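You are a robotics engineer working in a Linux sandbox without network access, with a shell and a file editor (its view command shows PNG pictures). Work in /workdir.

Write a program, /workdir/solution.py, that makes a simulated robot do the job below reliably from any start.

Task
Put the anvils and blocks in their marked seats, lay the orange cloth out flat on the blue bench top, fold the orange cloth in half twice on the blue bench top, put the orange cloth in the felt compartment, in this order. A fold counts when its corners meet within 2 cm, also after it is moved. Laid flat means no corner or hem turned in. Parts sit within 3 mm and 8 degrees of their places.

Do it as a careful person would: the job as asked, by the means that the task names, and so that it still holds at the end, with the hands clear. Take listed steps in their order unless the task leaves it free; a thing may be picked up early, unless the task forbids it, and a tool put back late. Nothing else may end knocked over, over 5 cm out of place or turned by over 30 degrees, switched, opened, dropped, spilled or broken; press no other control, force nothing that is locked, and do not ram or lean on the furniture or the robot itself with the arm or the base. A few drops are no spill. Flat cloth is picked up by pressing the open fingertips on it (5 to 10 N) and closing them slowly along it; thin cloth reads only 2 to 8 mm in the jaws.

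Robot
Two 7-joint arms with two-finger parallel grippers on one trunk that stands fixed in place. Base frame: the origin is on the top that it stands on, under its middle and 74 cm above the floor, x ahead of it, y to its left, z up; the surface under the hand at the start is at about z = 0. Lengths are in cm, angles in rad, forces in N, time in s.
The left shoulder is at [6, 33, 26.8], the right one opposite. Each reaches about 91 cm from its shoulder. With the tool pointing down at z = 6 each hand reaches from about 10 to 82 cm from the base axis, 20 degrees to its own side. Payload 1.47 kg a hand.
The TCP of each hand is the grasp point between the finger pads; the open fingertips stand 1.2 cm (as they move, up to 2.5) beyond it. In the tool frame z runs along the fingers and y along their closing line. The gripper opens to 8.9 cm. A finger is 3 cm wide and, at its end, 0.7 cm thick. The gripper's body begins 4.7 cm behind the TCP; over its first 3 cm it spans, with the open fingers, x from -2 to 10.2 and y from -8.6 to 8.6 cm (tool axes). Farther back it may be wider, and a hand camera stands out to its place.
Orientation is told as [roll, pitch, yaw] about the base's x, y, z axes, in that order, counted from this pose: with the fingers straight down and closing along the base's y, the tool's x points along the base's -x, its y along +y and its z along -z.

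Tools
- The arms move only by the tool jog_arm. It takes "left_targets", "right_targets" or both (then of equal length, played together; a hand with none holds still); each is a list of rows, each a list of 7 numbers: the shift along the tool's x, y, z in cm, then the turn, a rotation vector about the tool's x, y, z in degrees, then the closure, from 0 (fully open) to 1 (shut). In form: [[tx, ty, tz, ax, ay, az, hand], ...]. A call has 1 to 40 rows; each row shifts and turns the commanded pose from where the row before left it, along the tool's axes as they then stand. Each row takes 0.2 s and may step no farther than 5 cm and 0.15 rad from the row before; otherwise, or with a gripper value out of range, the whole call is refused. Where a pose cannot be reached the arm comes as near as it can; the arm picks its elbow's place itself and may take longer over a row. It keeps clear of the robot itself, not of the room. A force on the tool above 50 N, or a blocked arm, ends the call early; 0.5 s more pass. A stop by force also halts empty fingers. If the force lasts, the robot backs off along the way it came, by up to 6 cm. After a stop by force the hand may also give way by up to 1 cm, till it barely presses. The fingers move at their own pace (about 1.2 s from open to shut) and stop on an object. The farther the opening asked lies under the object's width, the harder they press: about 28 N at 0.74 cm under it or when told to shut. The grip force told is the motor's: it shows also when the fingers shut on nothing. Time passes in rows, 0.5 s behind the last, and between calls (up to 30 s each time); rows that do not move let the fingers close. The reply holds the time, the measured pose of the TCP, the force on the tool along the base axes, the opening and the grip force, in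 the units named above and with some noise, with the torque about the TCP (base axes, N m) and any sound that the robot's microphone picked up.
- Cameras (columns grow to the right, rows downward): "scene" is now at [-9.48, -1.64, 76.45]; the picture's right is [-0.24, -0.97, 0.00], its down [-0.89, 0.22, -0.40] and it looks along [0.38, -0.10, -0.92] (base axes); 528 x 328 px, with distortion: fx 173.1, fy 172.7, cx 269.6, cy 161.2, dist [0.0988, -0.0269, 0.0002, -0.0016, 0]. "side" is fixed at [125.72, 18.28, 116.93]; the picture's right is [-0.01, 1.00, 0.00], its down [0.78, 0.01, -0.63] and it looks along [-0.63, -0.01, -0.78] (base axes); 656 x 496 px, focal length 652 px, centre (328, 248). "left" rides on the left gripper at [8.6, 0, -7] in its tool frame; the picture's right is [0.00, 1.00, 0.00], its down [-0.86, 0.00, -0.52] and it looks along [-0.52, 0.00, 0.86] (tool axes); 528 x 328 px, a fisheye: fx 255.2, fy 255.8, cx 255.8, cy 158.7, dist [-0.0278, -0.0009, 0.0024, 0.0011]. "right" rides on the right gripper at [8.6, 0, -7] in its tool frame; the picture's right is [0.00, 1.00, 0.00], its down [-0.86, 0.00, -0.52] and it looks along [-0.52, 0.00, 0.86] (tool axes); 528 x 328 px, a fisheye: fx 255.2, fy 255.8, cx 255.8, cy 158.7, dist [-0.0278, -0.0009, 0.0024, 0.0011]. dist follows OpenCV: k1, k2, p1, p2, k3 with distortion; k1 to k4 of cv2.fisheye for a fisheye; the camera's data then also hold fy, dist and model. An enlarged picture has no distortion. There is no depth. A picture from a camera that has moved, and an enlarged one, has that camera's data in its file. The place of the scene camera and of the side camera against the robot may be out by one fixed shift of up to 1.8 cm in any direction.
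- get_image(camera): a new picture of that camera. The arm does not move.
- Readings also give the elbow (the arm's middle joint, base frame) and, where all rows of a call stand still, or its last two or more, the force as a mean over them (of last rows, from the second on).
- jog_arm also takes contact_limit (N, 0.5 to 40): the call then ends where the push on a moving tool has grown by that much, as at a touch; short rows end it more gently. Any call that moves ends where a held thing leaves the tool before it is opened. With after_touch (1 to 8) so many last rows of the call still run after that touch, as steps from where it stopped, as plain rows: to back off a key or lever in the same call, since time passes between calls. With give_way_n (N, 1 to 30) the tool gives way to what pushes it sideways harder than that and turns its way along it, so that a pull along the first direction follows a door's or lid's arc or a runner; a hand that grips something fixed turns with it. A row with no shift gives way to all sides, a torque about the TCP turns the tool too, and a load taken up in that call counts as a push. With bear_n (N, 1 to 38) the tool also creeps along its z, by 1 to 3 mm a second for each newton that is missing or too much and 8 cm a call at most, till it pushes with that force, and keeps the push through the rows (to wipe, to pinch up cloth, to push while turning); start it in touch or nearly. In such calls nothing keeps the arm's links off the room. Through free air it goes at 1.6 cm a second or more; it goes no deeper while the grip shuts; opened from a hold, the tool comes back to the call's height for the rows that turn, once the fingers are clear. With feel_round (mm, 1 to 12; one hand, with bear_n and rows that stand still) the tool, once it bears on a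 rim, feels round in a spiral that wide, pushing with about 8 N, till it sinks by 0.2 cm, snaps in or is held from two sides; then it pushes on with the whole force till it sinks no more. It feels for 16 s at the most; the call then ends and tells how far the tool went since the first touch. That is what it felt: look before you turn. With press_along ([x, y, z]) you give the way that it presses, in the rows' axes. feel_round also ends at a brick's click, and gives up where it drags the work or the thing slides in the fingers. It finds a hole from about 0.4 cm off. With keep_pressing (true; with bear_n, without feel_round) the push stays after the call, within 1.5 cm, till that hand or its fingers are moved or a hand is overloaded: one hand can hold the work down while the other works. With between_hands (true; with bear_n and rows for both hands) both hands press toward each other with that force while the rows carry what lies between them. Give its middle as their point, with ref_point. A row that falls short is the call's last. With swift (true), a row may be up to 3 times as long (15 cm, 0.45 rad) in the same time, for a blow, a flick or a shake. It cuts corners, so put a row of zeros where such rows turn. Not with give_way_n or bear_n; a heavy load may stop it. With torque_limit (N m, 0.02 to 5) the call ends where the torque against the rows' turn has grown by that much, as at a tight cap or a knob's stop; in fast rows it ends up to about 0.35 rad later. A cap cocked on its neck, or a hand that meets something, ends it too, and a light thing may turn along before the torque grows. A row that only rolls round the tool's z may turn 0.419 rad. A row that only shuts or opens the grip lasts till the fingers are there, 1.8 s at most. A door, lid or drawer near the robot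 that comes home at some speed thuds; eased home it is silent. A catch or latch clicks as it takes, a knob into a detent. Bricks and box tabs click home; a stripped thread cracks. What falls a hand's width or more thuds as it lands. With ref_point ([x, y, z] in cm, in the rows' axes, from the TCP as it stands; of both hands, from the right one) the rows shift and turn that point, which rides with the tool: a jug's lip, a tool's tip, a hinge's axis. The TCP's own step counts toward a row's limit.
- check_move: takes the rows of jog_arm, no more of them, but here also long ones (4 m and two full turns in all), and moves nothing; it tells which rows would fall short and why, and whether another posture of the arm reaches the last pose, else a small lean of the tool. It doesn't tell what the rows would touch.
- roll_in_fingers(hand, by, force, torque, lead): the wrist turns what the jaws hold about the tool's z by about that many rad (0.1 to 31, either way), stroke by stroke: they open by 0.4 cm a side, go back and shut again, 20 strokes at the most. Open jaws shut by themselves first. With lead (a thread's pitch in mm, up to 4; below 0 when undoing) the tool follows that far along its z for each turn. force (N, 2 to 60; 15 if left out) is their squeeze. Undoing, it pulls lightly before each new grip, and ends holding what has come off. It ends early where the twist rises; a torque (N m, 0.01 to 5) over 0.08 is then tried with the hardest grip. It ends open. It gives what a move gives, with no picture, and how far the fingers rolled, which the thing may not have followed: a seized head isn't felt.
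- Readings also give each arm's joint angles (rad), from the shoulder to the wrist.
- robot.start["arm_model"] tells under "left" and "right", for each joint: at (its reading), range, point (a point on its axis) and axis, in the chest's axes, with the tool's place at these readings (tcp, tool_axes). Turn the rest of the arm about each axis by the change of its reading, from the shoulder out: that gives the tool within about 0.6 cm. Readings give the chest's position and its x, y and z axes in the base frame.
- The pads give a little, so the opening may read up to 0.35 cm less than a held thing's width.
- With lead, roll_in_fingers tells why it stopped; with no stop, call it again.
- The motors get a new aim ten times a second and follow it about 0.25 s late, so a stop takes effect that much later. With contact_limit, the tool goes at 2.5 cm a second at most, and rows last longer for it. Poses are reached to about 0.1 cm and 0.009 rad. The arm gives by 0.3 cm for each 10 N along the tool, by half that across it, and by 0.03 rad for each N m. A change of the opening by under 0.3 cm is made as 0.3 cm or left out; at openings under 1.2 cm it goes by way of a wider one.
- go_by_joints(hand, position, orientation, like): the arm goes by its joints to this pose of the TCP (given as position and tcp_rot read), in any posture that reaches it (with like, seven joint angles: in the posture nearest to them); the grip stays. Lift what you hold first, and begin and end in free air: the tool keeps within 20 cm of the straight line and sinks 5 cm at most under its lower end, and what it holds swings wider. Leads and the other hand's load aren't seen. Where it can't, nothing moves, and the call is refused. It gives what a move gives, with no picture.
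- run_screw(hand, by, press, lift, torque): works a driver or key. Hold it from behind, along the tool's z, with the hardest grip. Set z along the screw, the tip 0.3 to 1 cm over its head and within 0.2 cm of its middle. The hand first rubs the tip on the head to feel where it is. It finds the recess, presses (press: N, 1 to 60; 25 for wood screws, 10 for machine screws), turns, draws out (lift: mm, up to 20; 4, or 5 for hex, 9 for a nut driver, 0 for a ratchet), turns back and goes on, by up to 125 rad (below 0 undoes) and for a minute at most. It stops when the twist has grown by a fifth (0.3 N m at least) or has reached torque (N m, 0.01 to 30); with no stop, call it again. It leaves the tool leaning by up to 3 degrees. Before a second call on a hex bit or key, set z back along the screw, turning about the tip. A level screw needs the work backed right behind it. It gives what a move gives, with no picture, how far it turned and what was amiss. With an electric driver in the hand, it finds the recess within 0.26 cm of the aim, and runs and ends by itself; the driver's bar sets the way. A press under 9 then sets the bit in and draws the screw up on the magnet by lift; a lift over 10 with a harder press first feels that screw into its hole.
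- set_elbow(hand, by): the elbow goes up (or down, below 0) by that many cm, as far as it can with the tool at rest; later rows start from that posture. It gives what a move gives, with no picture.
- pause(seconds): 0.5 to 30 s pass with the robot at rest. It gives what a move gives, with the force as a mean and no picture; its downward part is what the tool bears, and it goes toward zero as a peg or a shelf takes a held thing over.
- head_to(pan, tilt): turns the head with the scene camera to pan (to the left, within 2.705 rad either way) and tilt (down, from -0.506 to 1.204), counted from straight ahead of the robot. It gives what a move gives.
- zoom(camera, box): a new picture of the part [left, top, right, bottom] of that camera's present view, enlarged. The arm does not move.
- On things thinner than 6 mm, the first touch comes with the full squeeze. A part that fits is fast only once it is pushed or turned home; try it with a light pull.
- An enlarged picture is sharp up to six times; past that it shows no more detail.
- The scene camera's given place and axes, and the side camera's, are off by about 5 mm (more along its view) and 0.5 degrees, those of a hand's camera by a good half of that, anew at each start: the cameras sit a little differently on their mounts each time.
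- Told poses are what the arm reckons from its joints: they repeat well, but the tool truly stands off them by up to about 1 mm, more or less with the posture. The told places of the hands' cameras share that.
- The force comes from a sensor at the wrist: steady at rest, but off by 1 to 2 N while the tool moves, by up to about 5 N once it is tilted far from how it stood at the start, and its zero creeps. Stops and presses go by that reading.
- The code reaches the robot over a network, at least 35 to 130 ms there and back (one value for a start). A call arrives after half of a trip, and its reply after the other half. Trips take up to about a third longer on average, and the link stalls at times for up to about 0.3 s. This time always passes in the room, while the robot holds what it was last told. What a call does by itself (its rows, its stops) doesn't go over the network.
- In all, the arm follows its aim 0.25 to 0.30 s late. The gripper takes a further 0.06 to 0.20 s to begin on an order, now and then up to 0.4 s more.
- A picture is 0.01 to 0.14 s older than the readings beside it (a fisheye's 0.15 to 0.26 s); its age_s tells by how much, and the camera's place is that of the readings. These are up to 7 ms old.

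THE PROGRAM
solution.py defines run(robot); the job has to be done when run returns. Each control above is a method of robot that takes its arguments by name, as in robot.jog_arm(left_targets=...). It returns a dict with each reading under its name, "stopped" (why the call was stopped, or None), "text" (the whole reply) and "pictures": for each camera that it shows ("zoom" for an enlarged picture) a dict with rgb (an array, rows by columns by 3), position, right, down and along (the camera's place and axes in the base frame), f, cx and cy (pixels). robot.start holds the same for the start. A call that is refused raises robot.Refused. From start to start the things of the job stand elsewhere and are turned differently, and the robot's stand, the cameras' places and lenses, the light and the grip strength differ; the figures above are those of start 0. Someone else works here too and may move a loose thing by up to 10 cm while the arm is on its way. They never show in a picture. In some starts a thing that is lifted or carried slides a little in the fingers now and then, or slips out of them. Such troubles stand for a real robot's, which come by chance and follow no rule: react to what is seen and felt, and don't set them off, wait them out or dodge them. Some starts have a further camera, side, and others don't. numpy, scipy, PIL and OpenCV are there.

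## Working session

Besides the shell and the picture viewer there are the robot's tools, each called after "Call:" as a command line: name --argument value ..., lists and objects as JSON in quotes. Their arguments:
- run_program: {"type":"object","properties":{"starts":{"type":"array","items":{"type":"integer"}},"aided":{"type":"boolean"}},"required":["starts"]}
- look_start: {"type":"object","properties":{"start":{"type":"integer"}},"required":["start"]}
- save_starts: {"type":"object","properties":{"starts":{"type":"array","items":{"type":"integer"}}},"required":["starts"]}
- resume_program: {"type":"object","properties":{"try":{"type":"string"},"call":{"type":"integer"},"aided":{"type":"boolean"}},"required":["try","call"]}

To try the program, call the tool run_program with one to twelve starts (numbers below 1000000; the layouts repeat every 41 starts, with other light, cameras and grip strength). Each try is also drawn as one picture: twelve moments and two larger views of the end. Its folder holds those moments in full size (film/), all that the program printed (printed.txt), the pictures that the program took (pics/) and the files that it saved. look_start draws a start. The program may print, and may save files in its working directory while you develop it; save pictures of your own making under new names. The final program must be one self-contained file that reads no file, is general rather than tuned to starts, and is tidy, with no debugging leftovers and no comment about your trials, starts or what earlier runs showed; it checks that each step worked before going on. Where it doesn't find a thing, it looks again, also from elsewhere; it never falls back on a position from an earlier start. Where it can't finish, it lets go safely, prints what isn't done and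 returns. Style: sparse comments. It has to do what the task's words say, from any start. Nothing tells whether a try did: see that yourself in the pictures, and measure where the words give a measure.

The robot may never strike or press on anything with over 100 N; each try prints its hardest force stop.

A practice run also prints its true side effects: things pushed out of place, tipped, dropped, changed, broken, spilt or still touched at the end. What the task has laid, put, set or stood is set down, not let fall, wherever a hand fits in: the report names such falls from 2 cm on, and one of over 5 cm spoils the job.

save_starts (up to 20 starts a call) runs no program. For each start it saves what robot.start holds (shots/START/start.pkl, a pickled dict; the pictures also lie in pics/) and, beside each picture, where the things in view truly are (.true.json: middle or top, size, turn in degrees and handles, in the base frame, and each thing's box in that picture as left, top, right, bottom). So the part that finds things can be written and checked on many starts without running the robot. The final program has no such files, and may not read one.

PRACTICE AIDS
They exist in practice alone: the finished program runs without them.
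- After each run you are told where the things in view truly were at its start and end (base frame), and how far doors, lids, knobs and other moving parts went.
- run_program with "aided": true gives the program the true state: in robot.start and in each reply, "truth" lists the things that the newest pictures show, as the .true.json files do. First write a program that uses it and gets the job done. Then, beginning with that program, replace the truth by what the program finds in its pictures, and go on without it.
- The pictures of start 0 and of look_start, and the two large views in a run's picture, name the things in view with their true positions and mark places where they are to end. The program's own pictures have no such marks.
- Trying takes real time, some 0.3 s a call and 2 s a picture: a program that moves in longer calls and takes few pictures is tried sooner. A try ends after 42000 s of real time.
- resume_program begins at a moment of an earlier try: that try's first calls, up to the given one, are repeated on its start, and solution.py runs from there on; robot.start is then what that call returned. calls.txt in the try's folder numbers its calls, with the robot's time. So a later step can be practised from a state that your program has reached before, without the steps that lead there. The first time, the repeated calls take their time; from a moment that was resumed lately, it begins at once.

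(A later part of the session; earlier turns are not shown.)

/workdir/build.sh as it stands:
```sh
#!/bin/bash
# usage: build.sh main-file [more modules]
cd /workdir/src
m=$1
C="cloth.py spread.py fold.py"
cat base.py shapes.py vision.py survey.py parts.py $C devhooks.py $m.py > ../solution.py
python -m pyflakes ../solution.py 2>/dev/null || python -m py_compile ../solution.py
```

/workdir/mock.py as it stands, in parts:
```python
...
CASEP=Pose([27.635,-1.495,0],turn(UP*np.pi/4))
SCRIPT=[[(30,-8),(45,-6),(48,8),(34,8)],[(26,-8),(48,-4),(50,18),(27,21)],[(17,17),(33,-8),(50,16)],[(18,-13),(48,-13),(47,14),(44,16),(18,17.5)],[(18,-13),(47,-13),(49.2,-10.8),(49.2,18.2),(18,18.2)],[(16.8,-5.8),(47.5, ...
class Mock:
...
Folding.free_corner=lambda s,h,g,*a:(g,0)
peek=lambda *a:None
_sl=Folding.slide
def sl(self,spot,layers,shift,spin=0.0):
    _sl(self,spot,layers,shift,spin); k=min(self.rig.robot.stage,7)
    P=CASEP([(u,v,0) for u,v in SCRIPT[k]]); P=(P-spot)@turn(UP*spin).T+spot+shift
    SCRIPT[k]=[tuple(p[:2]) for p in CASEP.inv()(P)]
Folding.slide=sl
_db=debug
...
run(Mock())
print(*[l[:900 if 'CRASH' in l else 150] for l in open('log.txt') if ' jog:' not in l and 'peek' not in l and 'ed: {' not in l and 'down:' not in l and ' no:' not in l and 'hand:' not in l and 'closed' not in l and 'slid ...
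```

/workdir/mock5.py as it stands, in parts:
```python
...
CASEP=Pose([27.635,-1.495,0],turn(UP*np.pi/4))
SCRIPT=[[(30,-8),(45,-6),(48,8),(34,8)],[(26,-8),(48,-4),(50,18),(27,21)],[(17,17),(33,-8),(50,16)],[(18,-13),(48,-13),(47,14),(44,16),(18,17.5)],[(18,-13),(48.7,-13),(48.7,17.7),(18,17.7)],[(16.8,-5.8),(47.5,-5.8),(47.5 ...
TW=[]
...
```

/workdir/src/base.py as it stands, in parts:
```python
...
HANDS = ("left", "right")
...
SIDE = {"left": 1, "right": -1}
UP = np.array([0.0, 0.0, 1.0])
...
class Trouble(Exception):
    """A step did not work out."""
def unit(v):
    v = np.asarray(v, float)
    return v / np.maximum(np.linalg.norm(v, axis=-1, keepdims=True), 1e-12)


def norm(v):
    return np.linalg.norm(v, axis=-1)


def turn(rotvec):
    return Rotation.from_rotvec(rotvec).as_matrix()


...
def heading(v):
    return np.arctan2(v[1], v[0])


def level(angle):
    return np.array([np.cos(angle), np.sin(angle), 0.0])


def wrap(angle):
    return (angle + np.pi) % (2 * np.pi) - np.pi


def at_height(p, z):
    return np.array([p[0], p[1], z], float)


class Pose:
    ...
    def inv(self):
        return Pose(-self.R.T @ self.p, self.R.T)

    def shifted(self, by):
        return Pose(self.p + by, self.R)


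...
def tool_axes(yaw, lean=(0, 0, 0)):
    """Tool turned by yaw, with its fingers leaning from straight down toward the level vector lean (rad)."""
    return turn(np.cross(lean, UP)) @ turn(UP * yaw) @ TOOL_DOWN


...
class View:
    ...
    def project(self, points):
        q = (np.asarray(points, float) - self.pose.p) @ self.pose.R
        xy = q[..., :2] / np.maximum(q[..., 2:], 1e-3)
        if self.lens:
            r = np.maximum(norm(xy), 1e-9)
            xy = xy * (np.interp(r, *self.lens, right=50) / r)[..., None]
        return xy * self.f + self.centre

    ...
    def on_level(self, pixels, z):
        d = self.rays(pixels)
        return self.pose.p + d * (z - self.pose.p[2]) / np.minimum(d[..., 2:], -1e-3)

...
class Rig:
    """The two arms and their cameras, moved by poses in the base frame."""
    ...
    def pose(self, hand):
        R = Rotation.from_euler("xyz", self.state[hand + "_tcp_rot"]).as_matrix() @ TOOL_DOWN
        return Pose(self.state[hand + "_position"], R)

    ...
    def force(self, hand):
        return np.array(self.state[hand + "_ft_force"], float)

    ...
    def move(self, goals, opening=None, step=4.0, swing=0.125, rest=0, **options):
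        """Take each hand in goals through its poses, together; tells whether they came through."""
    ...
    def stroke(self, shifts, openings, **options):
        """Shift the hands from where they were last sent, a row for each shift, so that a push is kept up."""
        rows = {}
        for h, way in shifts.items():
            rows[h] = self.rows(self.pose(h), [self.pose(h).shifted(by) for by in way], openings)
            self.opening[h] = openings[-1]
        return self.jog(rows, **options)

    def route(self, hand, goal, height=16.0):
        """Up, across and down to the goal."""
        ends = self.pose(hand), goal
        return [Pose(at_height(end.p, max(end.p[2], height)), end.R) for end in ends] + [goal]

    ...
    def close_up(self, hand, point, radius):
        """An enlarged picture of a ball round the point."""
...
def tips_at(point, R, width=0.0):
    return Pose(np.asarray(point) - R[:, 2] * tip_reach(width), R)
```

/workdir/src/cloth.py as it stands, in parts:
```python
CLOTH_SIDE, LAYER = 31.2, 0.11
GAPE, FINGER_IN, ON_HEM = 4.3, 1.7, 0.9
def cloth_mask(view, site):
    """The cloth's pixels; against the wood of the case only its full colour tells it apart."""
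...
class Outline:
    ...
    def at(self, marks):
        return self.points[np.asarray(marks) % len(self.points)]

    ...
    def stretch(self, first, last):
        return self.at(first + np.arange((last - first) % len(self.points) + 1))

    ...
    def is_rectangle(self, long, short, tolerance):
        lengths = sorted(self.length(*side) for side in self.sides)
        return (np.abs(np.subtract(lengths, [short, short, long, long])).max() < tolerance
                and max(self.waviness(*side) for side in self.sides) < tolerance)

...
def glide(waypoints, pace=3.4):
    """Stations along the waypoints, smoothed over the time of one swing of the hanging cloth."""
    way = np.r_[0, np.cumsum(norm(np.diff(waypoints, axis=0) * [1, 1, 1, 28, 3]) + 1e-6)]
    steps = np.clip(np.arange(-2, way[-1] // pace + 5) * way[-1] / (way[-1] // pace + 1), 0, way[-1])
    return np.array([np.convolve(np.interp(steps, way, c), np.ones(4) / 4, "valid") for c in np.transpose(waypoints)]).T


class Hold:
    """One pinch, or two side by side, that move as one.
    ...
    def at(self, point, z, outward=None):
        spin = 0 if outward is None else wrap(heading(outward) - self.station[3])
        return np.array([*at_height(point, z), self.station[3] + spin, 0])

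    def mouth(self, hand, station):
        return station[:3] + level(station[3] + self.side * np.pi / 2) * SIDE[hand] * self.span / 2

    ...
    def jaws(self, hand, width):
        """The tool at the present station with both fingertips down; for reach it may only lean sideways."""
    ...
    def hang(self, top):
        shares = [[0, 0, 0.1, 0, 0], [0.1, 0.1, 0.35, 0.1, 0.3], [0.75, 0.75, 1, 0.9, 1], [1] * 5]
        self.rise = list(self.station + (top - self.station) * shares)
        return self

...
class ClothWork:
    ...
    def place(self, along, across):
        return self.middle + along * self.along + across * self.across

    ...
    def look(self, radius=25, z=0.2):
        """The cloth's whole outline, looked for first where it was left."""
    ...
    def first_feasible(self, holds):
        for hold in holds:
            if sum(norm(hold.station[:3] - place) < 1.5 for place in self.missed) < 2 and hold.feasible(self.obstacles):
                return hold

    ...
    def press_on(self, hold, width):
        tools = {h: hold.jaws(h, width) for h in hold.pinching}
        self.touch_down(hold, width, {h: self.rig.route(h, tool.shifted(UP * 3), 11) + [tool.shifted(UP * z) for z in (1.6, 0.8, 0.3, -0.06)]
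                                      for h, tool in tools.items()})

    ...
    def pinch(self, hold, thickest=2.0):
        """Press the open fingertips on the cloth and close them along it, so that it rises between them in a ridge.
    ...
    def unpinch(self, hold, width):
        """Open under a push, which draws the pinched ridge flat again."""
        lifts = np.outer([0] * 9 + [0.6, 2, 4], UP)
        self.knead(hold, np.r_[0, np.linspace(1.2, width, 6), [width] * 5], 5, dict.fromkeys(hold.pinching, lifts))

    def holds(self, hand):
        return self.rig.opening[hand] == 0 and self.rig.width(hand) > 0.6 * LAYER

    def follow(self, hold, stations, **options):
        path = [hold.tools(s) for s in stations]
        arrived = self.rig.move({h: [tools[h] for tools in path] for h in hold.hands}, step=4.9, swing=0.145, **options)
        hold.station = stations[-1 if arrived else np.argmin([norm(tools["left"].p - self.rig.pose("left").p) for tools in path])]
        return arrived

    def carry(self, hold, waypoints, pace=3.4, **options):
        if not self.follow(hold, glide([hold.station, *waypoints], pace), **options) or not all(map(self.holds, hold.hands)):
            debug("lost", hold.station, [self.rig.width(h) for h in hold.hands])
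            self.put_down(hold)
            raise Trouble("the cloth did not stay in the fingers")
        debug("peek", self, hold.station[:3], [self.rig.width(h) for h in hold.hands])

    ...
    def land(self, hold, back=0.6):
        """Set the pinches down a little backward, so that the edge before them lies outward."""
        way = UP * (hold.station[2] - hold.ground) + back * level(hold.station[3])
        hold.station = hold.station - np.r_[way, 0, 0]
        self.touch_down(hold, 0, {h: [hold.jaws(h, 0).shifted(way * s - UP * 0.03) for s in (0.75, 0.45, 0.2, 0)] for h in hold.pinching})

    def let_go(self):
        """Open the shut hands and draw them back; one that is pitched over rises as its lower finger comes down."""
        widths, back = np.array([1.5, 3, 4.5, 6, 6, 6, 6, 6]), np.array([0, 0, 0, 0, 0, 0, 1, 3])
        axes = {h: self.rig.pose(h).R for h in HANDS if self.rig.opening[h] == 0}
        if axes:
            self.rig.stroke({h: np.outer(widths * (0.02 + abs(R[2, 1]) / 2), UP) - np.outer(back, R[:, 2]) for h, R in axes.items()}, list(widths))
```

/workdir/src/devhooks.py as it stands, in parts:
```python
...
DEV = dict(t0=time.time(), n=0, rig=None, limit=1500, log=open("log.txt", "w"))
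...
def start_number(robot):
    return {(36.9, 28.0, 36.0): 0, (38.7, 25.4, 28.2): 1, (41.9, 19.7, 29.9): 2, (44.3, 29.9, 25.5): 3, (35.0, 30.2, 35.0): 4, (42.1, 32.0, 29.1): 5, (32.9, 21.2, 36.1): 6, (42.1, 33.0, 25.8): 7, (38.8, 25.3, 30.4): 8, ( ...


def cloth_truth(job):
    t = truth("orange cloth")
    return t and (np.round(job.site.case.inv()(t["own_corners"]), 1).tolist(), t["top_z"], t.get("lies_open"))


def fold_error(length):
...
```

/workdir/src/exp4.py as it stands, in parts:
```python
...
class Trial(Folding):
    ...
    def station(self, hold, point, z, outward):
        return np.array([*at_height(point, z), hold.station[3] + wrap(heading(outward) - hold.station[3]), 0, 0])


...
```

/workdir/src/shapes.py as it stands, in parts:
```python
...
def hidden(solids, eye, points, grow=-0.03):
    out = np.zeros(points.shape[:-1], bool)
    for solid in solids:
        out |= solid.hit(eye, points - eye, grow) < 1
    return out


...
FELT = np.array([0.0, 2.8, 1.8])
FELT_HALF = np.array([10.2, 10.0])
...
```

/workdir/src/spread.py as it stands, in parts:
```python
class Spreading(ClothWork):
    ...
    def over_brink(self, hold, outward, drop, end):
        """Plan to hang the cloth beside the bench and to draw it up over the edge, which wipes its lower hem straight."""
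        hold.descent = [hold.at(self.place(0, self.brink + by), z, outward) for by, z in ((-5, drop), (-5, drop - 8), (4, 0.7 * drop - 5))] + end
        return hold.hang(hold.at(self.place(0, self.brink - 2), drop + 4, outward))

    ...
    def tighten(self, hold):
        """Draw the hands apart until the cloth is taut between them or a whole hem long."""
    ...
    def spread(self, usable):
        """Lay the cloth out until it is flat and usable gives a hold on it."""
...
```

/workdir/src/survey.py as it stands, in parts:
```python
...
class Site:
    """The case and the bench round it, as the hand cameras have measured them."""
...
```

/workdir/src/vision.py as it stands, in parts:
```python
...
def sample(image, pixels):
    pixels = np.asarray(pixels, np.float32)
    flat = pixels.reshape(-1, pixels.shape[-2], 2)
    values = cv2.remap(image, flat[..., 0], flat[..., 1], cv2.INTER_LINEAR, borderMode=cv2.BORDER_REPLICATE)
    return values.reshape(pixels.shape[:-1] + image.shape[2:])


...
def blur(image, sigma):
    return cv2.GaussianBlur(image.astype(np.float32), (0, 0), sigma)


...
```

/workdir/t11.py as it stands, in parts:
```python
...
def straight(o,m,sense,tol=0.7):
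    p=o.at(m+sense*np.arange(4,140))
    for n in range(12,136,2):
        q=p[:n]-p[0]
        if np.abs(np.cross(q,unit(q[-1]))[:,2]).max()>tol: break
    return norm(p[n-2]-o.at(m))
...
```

```bash
cd /workdir; cat > src/fold.py <<'E'


BITE, SLACK, CARRY_PITCH = 2.6, 0.5, 0.8
TRAIN = 24.1
V = dict(bias=0.3, over=1.3)


def clasp_pose(tips, outward, pitch, width=0.0):
    """The right hand pitched over to take a hem between its jaws; tips is the end of the lower pad."""
    axes = tool_axes(heading(outward) - np.pi / 2, -outward * pitch)
    return tips_at(tips + axes[:, 1] * np.sign(axes[2, 1]) * width / 2, axes, width)


class EndHold(Hold):
    """The end of the once folded cloth: the left hand pinches its closed corner, the right clasps its open one."""

    def __init__(self, rig, corner, outward, width, gape=3.9):
        mouths = [corner - outward * (gape + ON_HEM) + np.cross(outward, UP) * by for by in (width - FINGER_IN, FINGER_IN + SLACK)]
        super().__init__(rig, {h: (mouth, outward) for h, mouth in zip(HANDS, mouths)}, (1, -1), gape)
        self.pinching = ["left"]

    def tools(self, station):
        outward = level(station[3])
        lead = unit(UP * max(station[2], 2) + 2 * outward) * (self.depth - BITE - 0.4)
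        return {**super().tools(station), "right": clasp_pose(self.mouth("right", station) + lead, outward, CARRY_PITCH)}


class Folding(Spreading):
    """Spreads the cloth, folds it twice and lays it on the felt.

    For a fold the cloth is hung up by one end, its free half is laid down backward, and the held end is brought forward onto it.
    """

    def side_pinch(self, outline, side, offset):
        """A pinch across one side of the outline, offset along it from its middle."""
        outward, points = outline.facing(*side), outline.stretch(*side)
        spot = outline.at(side).mean(0) + np.cross(UP, outward) * offset
        near = points[np.argsort(norm(np.cross(points - spot, outward)))[:10]]
        return spot + outward * (((near - spot) @ outward).max() - GAPE - ON_HEM), outward

    def turning_point(self, hold, hem, outward):
        return hold.at(hem - outward * (TRAIN - hold.depth), 12, outward)

    def first_holds(self, outline):
        outward, hem = -self.across, self.place(-1, -5)
        side = max(outline.sides, key=lambda side: outline.facing(*side) @ self.way(-80))
        half = outline.length(*side) / 2 + 0.2 - FINGER_IN
        hold = Hold(self.rig, {h: self.side_pinch(outline, side, SIDE[h] * half) for h in HANDS}, (1, 1), GAPE)
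        drop, turning_point = CLOTH_SIDE - hold.depth, self.turning_point(hold, hem, outward)
        yield self.over_brink(hold, outward, drop, [turning_point])
        hold.descent = [hold.at(hem - outward * 9, 12, outward), turning_point]
        yield hold.hang(hold.at(hem + outward * 9, drop + 3.2, outward))

    def free_corner(self, hand, guess, outward, sideways):
        """Where a corner of the cloth's free end lies, and how much of it is cut off."""
        view = self.rig.close_up(hand, guess, 7)
        points = view.on_level(np.argwhere(cloth_mask(view, self.site))[::3, ::-1], 0.2)
        points = points[~hidden(self.obstacles + view.fingers, view.pose.p, points, 0.3)] - guess
        a, b = (points[(np.abs(points) < 6).all(1)] @ np.transpose([outward, sideways])).T
        if len(a) < 200:
            return guess, np.inf
        aside = np.percentile(b[a > np.percentile(a, 99.9) - 3.5], 99.8)
        ahead = np.percentile(a[b > aside - 3.5], 99.8)
        cut = ahead + aside - np.percentile(a + b, 99.98)
        debug("corner", dict(keep=1, view=view, case=self.site.case), hand, self.site.case.inv()(guess + ahead * outward + aside * sideways), ahead, aside, cut, cloth_truth(self))
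        return guess + ahead * outward + aside * sideways, cut

    def free_end(self, hold, bluntest):
        """The left and the right corner that lie before the hands, or None if they are not lying straight."""
        outward, corners = level(hold.station[3]), []
        for h in HANDS:
            sideways = np.cross(UP, outward) * hold.side * SIDE[h]
            guess = at_height(hold.mouth(h, hold.station), 0) + outward * (TRAIN - hold.depth) + sideways * FINGER_IN
            corner, cut = self.free_corner(h if h in hold.pinching else "left", guess, outward, sideways)
            if cut > bluntest or norm(corner - guess) > 4:
                return None
            corners.append(corner - 0.5 * max(cut - 0.7, 0) * sideways)
        return corners if abs(norm(corners[0] - corners[1]) - hold.span - 2 * FINGER_IN) < 2 else None

    def lay_back(self, hold, bluntest):
        """Hang the cloth up and lay its free half down; gives that half's corners."""
        self.trail, self.held = None, []
        for way_up in (hold.rise, hold.rise[-2:], hold.rise[-2:]):
            self.carry(hold, way_up)
            self.tighten(hold)
            self.carry(hold, hold.descent, 3, rest=3)
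            corners = self.free_end(hold, bluntest)
            if corners:
                return corners
            debug("ACT", "re")
        self.follow(hold, glide([hold.station, hold.at(hold.station[:3] - 6 * level(hold.station[3]), 1.5)]))
        raise Trouble("the cloth's free end would not lie straight")

    def bring_over(self, hold, hem, outward, ground):
        """Carry the held end forward until it is at hem, and pin it there."""
        short = hold.depth - V["over"]
        self.carry(hold, [hold.at(hem - outward * (short + by), z, outward) for by, z in ((6.5, 10.5), (1.5, 4.5), (0, 2.1))], 2.2)
        self.trail, self.last_seen, hold.ground = outward, hem - outward * CLOTH_SIDE / 4, ground
        self.land(hold)

    def checked(self, outline, length):
        debug("FOLDED", fold_error(length))
        if not outline.is_rectangle(length, CLOTH_SIDE / 2, 2.4):
            raise Trouble("the cloth's layers do not lie evenly")
        return outline

    def first_fold(self, hold):
        """The fold is set a little askew, against the way in which the second fold will shift its layers."""
        debug("ACT", "f1")
        self.pinch(hold, 0.8)
        left, right = self.lay_back(hold, 1.4)
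        line = unit(left - right)
        self.bring_over(hold, (left + right) / 2 + V["bias"] * line, level(heading(line) - np.pi / 2 + V["bias"] / 15.6), 0)
        self.unpinch(hold, hold.gape + 0.2)
        debug("hand", dict(keep=1, view=self.rig.close_up("left", left, 5), case=self.site.case), cloth_truth(self))
        debug("hand", dict(keep=1, view=self.rig.close_up("right", right, 5), case=self.site.case))
        return self.checked(self.look(20, 0.3), CLOTH_SIDE)

    def slide(self, spot, layers, shift, spin=0.0):
        """Press the open fingertips on the folded cloth and move it over the bench as one piece."""
        rig, facing = self.rig, self.way(170 - np.degrees(max(spin, 0)))
        self.press_on(Hold(rig, {"left": (at_height(spot, (layers + 1) * LAYER / 2), facing)}, [-1], 7.0, sweep=0), 7.0)
        start, shares = rig.pose("left"), np.linspace(0, 1, int(max(norm(shift) / 1.5, abs(spin) / 0.13)) + 5)[1:]
        rig.move({"left": [Pose(start.p + at_height(shift, 0) * s, turn(UP * spin * s) @ start.R) for s in shares]}, swing=0.149, rest=1)
        debug("slid", rig.force("left"))
        rig.stroke({"left": np.outer([0.5, 1.5, 4], UP)}, [7.0] * 3)

    def find_brink(self, view, spot):
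        """How far across the bench its edge lies, by the sharpest change of colour."""
        offsets = self.brink + np.arange(-2, 2, 0.05)
        strip = [[self.place(along, offset) for along in spot + np.arange(-4, 9, 0.5)] for offset in offsets]
        return offsets[np.median(norm(np.gradient(sample(blur(view.rgb, 1), view.project(strip)), axis=0)), 1).argmax()]

    def open_corner(self, outline):
        """Where the cloth's own corners meet on the side of the case, the way that side faces and its width."""
        edge, end = (max(outline.sides, key=lambda side: outline.facing(*side) @ -way) for way in (self.across, self.along))
        outward = unit(np.cross(outline.facing(*edge), UP) * outline.length(*edge) + outline.facing(*end) * outline.length(*end))
        axes, mark = np.array([outward, np.cross(UP, outward)]), outline.at(end[1])
        points = (outline.points - mark) @ axes.T
        return mark + points[norm(points) < 3.5].max(0) @ axes, outward, np.ptp(points[points[:, 0] > -5, 1])

    def clasp(self, outline, layers, spot, facing, angle, grasp):
        """Slide the open corner off the bench's edge into the right hand's waiting jaws.

        The fingers come in at angle to the cloth's side, and their tips reach grasp along it and across it.
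        """
        rig, length = self.rig, 2 * CLOTH_SIDE / layers
        corner, outward, _ = self.open_corner(outline)
        press, spin = np.array([-3.5 - 0.28 * length, -8.5, 0]), wrap(heading(facing) - heading(outward))
        start = corner + turn(UP * heading(outward)) @ press
        end = self.place(spot, self.brink + 1.2) + turn(UP * heading(facing)) @ press
        self.slide(start, layers, end - start, spin)
        self.last_seen = end + turn(UP * spin) @ (outline.middle - start)
        for _ in range(2):
            outline = self.checked(self.look(8 + 0.4 * length), length)
            self.brink = self.find_brink(outline.view, spot)
            corner, outward, width = self.open_corner(outline)
            inward, back = np.cross(outward, UP), level(heading(outward) + angle)
            tips, start = corner - grasp[0] * outward + grasp[1] * inward, corner + turn(UP * heading(outward)) @ press
            shift = inward * ((self.place(0, self.brink - 0.7) - tips - 1.55 * np.cross(back, UP)) @ self.across) / (inward @ self.across)
            debug("edge", self.brink, self.site.case.inv()(corner), np.degrees(heading(-outward) - heading(self.along)), width, norm(shift))
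            waiting = clasp_pose(tips + shift - 1.15 * UP, back, 1.3, 3.5)
            way = rig.route("right", waiting.shifted(8 * UP - 2.5 * self.across), 14) + [waiting.shifted(-by * self.across) for by in (2.5, 0.8, 0)]
            if not rig.move({"right": way}, 3.5, rest=2):
                raise Trouble("the right hand did not get to the bench's edge")
            debug("waiting", rig.force("right"), rig.state["right_joint angles"], rig.pose("right").p - waiting.p)
            self.slide(start, layers, shift)
            debug("hand", dict(keep=1, view=rig.close_up("right", tips + shift, 5), case=self.site.case), cloth_truth(self))
            widths = [2.8, 2.1, 1.4, 0.7, 0, 0, 0]
            rig.stroke({"right": [clasp_pose(tips + shift + UP * (0.2 - 0.35 * w), back, 1.3, w).p - waiting.p for w in widths]}, widths)
            debug("clasped", rig.width("right"), rig.force("right"))
            if rig.width("right") > (layers / 2 + 0.4) * LAYER:
                return corner + shift, outward, width
            rig.move({"right": waiting}, 3.5, rest=3)
            self.slide(start + shift, layers, -shift)
        raise Trouble("the right hand did not catch the cloth's corner")

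    def unclasp(self, outward):
        way = (0, 0.3), (0, 0.6), (0, 0.7), (0.5, 0.7), (1.5, 0.8), (2.5, 0.9), (3.5, 1.1), (4.3, 2), (4.5, 6)
        self.rig.stroke({"right": [outward * by + UP * z for by, z in way]}, [2.0] * len(way))

    def second_fold(self, outline):
        debug("ACT", "f2")
        rig, outward = self.rig, -self.along
        hold = EndHold(rig, *self.clasp(outline, 2, -1, self.way(196), 0, (BITE, FINGER_IN)))
        rig.move({"right": hold.tools(hold.station)["right"]})
        self.pinch(hold, 0.9)
        drop, hem, start = CLOTH_SIDE - hold.depth, self.place(-11, 0), hold.station[:3]
        hold.rise = [hold.at(start, 8), hold.at(0.7 * start + 0.3 * hem, drop + 1.5), hold.at(hem + outward * 4, drop + 1.5, outward)]
        hold.descent = [hold.at(hem - outward * by, drop - down, outward) for by, down in ((2, 3), (9, 8.5))] + [self.turning_point(hold, hem, outward)]
        closed, corner = self.lay_back(hold, 2.2)
        line = unit(closed - corner)
        outward = np.cross(line, UP) * hold.side
        self.bring_over(hold, corner + line * (hold.span / 2 + FINGER_IN + SLACK), outward, 2 * LAYER)
        tips = corner - (BITE + 0.15) * outward + (FINGER_IN + SLACK / 2) * line + 1.1 * UP
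        rig.move({"right": clasp_pose(tips, outward, CARRY_PITCH)}, step=0.6)
        debug("peek", self, tips, rig.force("right"), self.site.case.inv()(rig.state["right_elbow"]))
        self.unclasp(outward)
        debug("hand", dict(keep=1, view=rig.close_up("right", corner, 5), case=self.site.case), cloth_truth(self), fold_error(15))
        self.unpinch(hold, hold.gape - 0.6)
        return self.checked(self.look(14, 0.3), CLOTH_SIDE / 2)

    def stow(self, outline):
        """Take the packet by its four corners, so that they stay together, and lay it on the felt."""
        debug("ACT", "st")
        rig, felt, outward = self.rig, self.site.case(FELT), self.way(-45)
        corner, facing, _ = self.clasp(outline, 4, -9, self.way(188), np.pi / 4, (2.3, 2.3))
        back, drop = level(heading(facing) + np.pi / 4), 18
        rig.move({"left": rig.route("left", Pose(self.place(-3, 12) + 28 * UP, tool_axes(heading(-self.across))))})
        up = [clasp_pose(corner - back * by + UP * z, back, pitch) for by, z, pitch in ((5, 5, 1.0), (14, drop, 0.5), (14, drop + 9, 0.45))]
        over, down = ([clasp_pose(felt + outward * by + UP * z, outward, 0.45) for by, z in way] for way in
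                      (((-4, drop + 7), (-10, drop + 4), (-10.5, drop + 1.5)), ((-6, drop - 1.6), (2, 9), (6.3, 3.4), (7.7, 1.6))))
        self.trail = None
        for way, step, rest in ((up, 2.5, 0), (over, 2, 3), (down, 1.5, 1)):
            arrived = rig.move({"right": way}, step=step, rest=rest)
            self.last_seen = rig.pose("right").p
            debug("peek", self, rig.pose("right").p, rig.width("right"), rig.force("right"))
            if not (arrived and self.holds("right")):
                if self.holds("right") and self.last_seen[2] > 9:
                    rig.move({"right": rig.route("right", clasp_pose(self.place(-8, -5) + 2 * UP, back, 0.45), drop + 9)}, step=2.5)
                raise Trouble("the cloth did not get to the felt")
        self.unclasp(outward)
        debug("hand", dict(keep=1, view=rig.close_up("right", felt + 10 * outward, 5), case=self.site.case), cloth_truth(self), fold_error(15))
        self.last_seen = felt
        outline = self.checked(self.look(14, FELT[2] + 0.3), CLOTH_SIDE / 2)
        debug("STOWED", np.abs(self.site.case.inv()(outline.points) - FELT).max(0), fold_error(15))
        if np.any(np.abs(self.site.case.inv()(outline.points) - FELT)[:, :2] > FELT_HALF + 0.3):
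            raise Trouble("the cloth is not inside the felt compartment")

    def run(self):
        for _ in range(6):
            hold = self.spread(lambda outline: self.first_feasible(self.first_holds(outline)))
            try:
                return self.stow(self.second_fold(self.first_fold(hold)))
            except Trouble as trouble:
                debug("TROUBLE", str(trouble))
                self.let_go()
        raise Trouble("the cloth could not be folded and put away")
E
cat > src/run_cloth.py <<'E'


def run(robot):
    rig = DEV["rig"] = Rig(robot)
    DEV["limit"] = 4300
    n = start_number(robot)
    V.update(bias=(0.2, 0.5)[n % 2])
    debug("variant", n, V)
    try:
        site = Site(rig)
        job = Folding(site)
        for _ in range(3):
            job.run()
            debug("ACT", "DONE")
    except (Exception, OutOfTime):
        debug("CRASH", traceback.format_exc()[-700:])
E
python - <<'E'
s=open('/workdir/mock.py').read()
s=s.replace("        if s.closed and not c and not (s.stage==5 and len(rows or left_targets)==6): s.stage+=1\n","")
s=s.replace("[(18,-13),(48.7,-13),(48.7,17.7),(18,17.7)]","[(18,-13),(47,-13),(49.2,-10.8),(49.2,18.2),(18,18.2)]")
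s=s.replace("peek=lambda *a:None\n","""peek=lambda *a:None
_sl=Folding.slide
def sl(self,spot,layers,shift,spin=0.0):
    _sl(self,spot,layers,shift,spin); k=min(self.rig.robot.stage,7)
    P=CASEP([(u,v,0) for u,v in SCRIPT[k]]); P=(P-spot)@turn(UP*spin).T+spot+shift
    SCRIPT[k]=[tuple(p[:2]) for p in CASEP.inv()(P)]
Folding.slide=sl
_db=debug
def debug(tag,*a):
    _db(tag,*a); r=DEV['rig'].robot
    if tag=='pinched' or tag=='clasped' and r.stage==6: r.stage+=1
    if tag=='ACT' and a[0]=='i': SCRIPT[4]=[(18,-13),(49.2,-13),(49.2,18.2),(18,18.2)]
    if tag=='ACT' and a[0]=='DONE': SCRIPT[7]=SCRIPT[7]
""")
s=s.replace("[-60:]","[-int(os.environ.get('N',70)):]").replace("'down:' not in l","'down:' not in l and ' no:' not in l and 'hand:' not in l and 'closed' not in l and 'slid' not in l")
open('/workdir/mock.py','w').write(s)
E
./build.sh run_cloth; time python mock.py 7
```

```text
[0 0] variant: 7 {'bias': 0.5, 'over': 1.3}
[0 0] brink: -26.539799 [33.52  0.02  0.  ]
[10 0] look: #1 211.00 [[16.1, 14.9, 13.9, 13.7], [0.2, 0.2, 0.2, 0.1], [1.9, 1.3, 2.0, 1.5]] None
[10 0] ACT: D 0.71 [43.21  4.31  0.  ]
[21 0] pinched: [0.2] [0.0]
[39 1] look: #4 568.48 [[28.6, 21.9, 21.9, 23.0], [0.2, 0.1, 0.2, 0.2], [1.6, 1.5, 2.0, 1.7]] None
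[39 1] ACT: R+ 3.68 {'left': np.float64(0.7607251239184508), 'right': np.float64(0.9666272713976038)} [27.02 20.87 26.17 -7.71] 25.67 3.68
[47 1] pinched: [0.2, 0.2] [0.0, 0.0]
[52 1] tightened: False 27.80 {'left': (([0., 0., 0.]), 0.2), 'right': (([0., 0., 0.]), 0.2)}
[65 1] look: #7 401.15 [[0.2, 0.2, 0.2, 0.6], [0.0, 0.0, 0.0, 32.1], [1.1, 1.1, 1.2, 1.5]] None
[65 1] ACT: R- 3.47 {'left': np.float64(0.5705438429388381), 'right': np.float64(0.9544279021745496)} [33.02 -7.56 49.58 16.03] 22.33 3.65
[73 1] pinched: [0.2, 0.2] [0.0, 0.0]
[78 1] tightened: False 27.80 {'left': (([0., 0., 0.]), 0.2), 'right': (([0., 0., 0.]), 0.2)}
[91 1] look: #10 808.64 [[27.1, 29.7, 26.8, 28.9], [0.1, 0.2, 0.2, 0.6], [1.7, 1.7, 1.7, 1.9]] None
[93 2] look: #11 862.19 [[30.1, 29.4, 26.6, 29.1], [0.2, 0.2, 0.2, 1.7], [1.6, 1.7, 1.7, 2.2]] None
[93 2] ACT: He 2.12 180.47 27.07
[101 2] pinched: [0.2, 0.2] [0.0, 0.0]
[107 2] tightened: False 27.80 {'left': (([0., 0., 0.]), 0.2), 'right': (([0., 0., 0.]), 0.2)}
[121 2] look: #14 964.92 [[30.9, 28.7, 31.0, 30.9], [0.2, 0.1, 2.0, 0.1], [1.7, 1.7, 2.4, 1.7]] None
[121 2] ACT: i [ 48.86 -13.04   0.  ]
[133 2] look: #15 963.30 [[30.8, 30.7, 30.8, 30.8], [0.2, 0.2, 0.2, 0.1], [1.7, 1.7, 1.7, 1.7]] None
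[133 2] ACT: f1
[142 2] pinched: [0.2, 0.2] [0.0, 0.0]
[163 2] look: #21 462.84 [[14.9, 30.2, 14.9, 30.4], [0.1, 0.1, 0.1, 0.2], [1.7, 1.7, 1.7, 1.7]] None
[163 2] FOLDED: None
[163 2] ACT: f2
[177 3] look: #22 464.95 [[15.0, 30.4, 15.1, 30.3], [0.1, 0.1, 0.2, 0.1], [1.6, 1.7, 1.7, 1.7]] None
[177 3] FOLDED: None
[177 3] edge: -26.84 [ 32.47 -25.39   0.  ] 15.71 15.24 6.19
[184 3] waiting: [ 0.    0.   44.89] [0, 0, 0, 0, 0, 0, np.float64(0.7590508465659305)] [-0.  0.  0.]
[195 3] clasped: 0.42 [ 0.    0.   56.92]
[205 3] pinched: [0.42] [0.0]
[232 3] look: #29 220.56 [[14.7, 14.9, 14.7, 14.6], [0.1, 0.2, 0.1, 0.0], [1.7, 1.7, 1.7, 1.6]] None
[232 3] FOLDED: None
[232 3] ACT: st
[244 3] look: #30 222.17 [[14.7, 14.7, 14.8, 14.8], [0.1, 0.1, 0.2, 0.1], [1.6, 1.7, 1.6, 1.7]] None
[244 3] FOLDED: None
[244 3] edge: -24.94 [ 24.48 -25.68   0.  ] 7.96 14.96 3.50
[250 3] waiting: [ 0.    0.   44.89] [0, 0, 0, 0, 0, 0, np.float64(-0.04324594478869859)] [-0. -0. -0.]
[261 3] clasped: 0.80 [ 0.    0.   57.61]
[293 3] look: #36 198.52 [[14.0, 13.7, 14.0, 13.9], [0.2, 0.0, 0.2, 0.0], [1.6, 1.7, 1.7, 1.6]] None
[293 3] FOLDED: None
[293 3] STOWED: [7.09 7.88 1.8 ] None
[293 3] ACT: DONE
[295 4] look: #37 222.15 [[14.6, 14.7, 14.6, 14.7], [0.2, 0.1, 0.1, 0.1], [1.7, 1.7, 1.7, 1.7]] None
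[295 4] ACT: D 0 [-0.06  3.14  1.8 ]
[310 4] pinched: [0.8] [0.0]
[342 4] look: #40 222.66 [[14.6, 14.6, 14.6, 14.7], [0.2, 0.2, 0.2, 0.1], [1.7, 1.7, 1.7, 1.7]] None
[342 4] ACT: D 0 [-0.04  3.14  1.8 ]
[357 4] pinched: [0.8] [0.0]
[357 4] CRASH: ^^^^^^^^^ |   File "/workdir/solution.py", line 1549, in follow |     arrived = self.rig.move({h: [tools[h] for tools in path] for h in hold.hands}, step=4.9, swing=0.145, **options) |   File "/workdir/solution.py", line 219, in move |     return self.jog(rows, **options) |            ~~~~~~~~^^^^^^^^^^^^^^^^^ |   File "/workdir/solution.py", line 204, in jog |     reply = self.note(self.robot.jog_arm(**{h + "_targets": r[i:i + 40] for h, r in rows.items()}, **options)) |                       ~~~~~~~~~~~~~~~~~~^^^^^^^^^^^^^^^^^^^^^^^^^^^^^^^^^^^^^^^^^^^^^^^^^^^^^^^^^^^^^^^^^^^^^ |   File "/workdir/mock.py", line 25, in jog_arm |     if s.stage>8: raise OutOfTime() |                   ^^^^^^^^^^^^^^^^^ | OutOfTime | 

real	0m5.327s
user	0m5.061s
sys	0m0.303s
```

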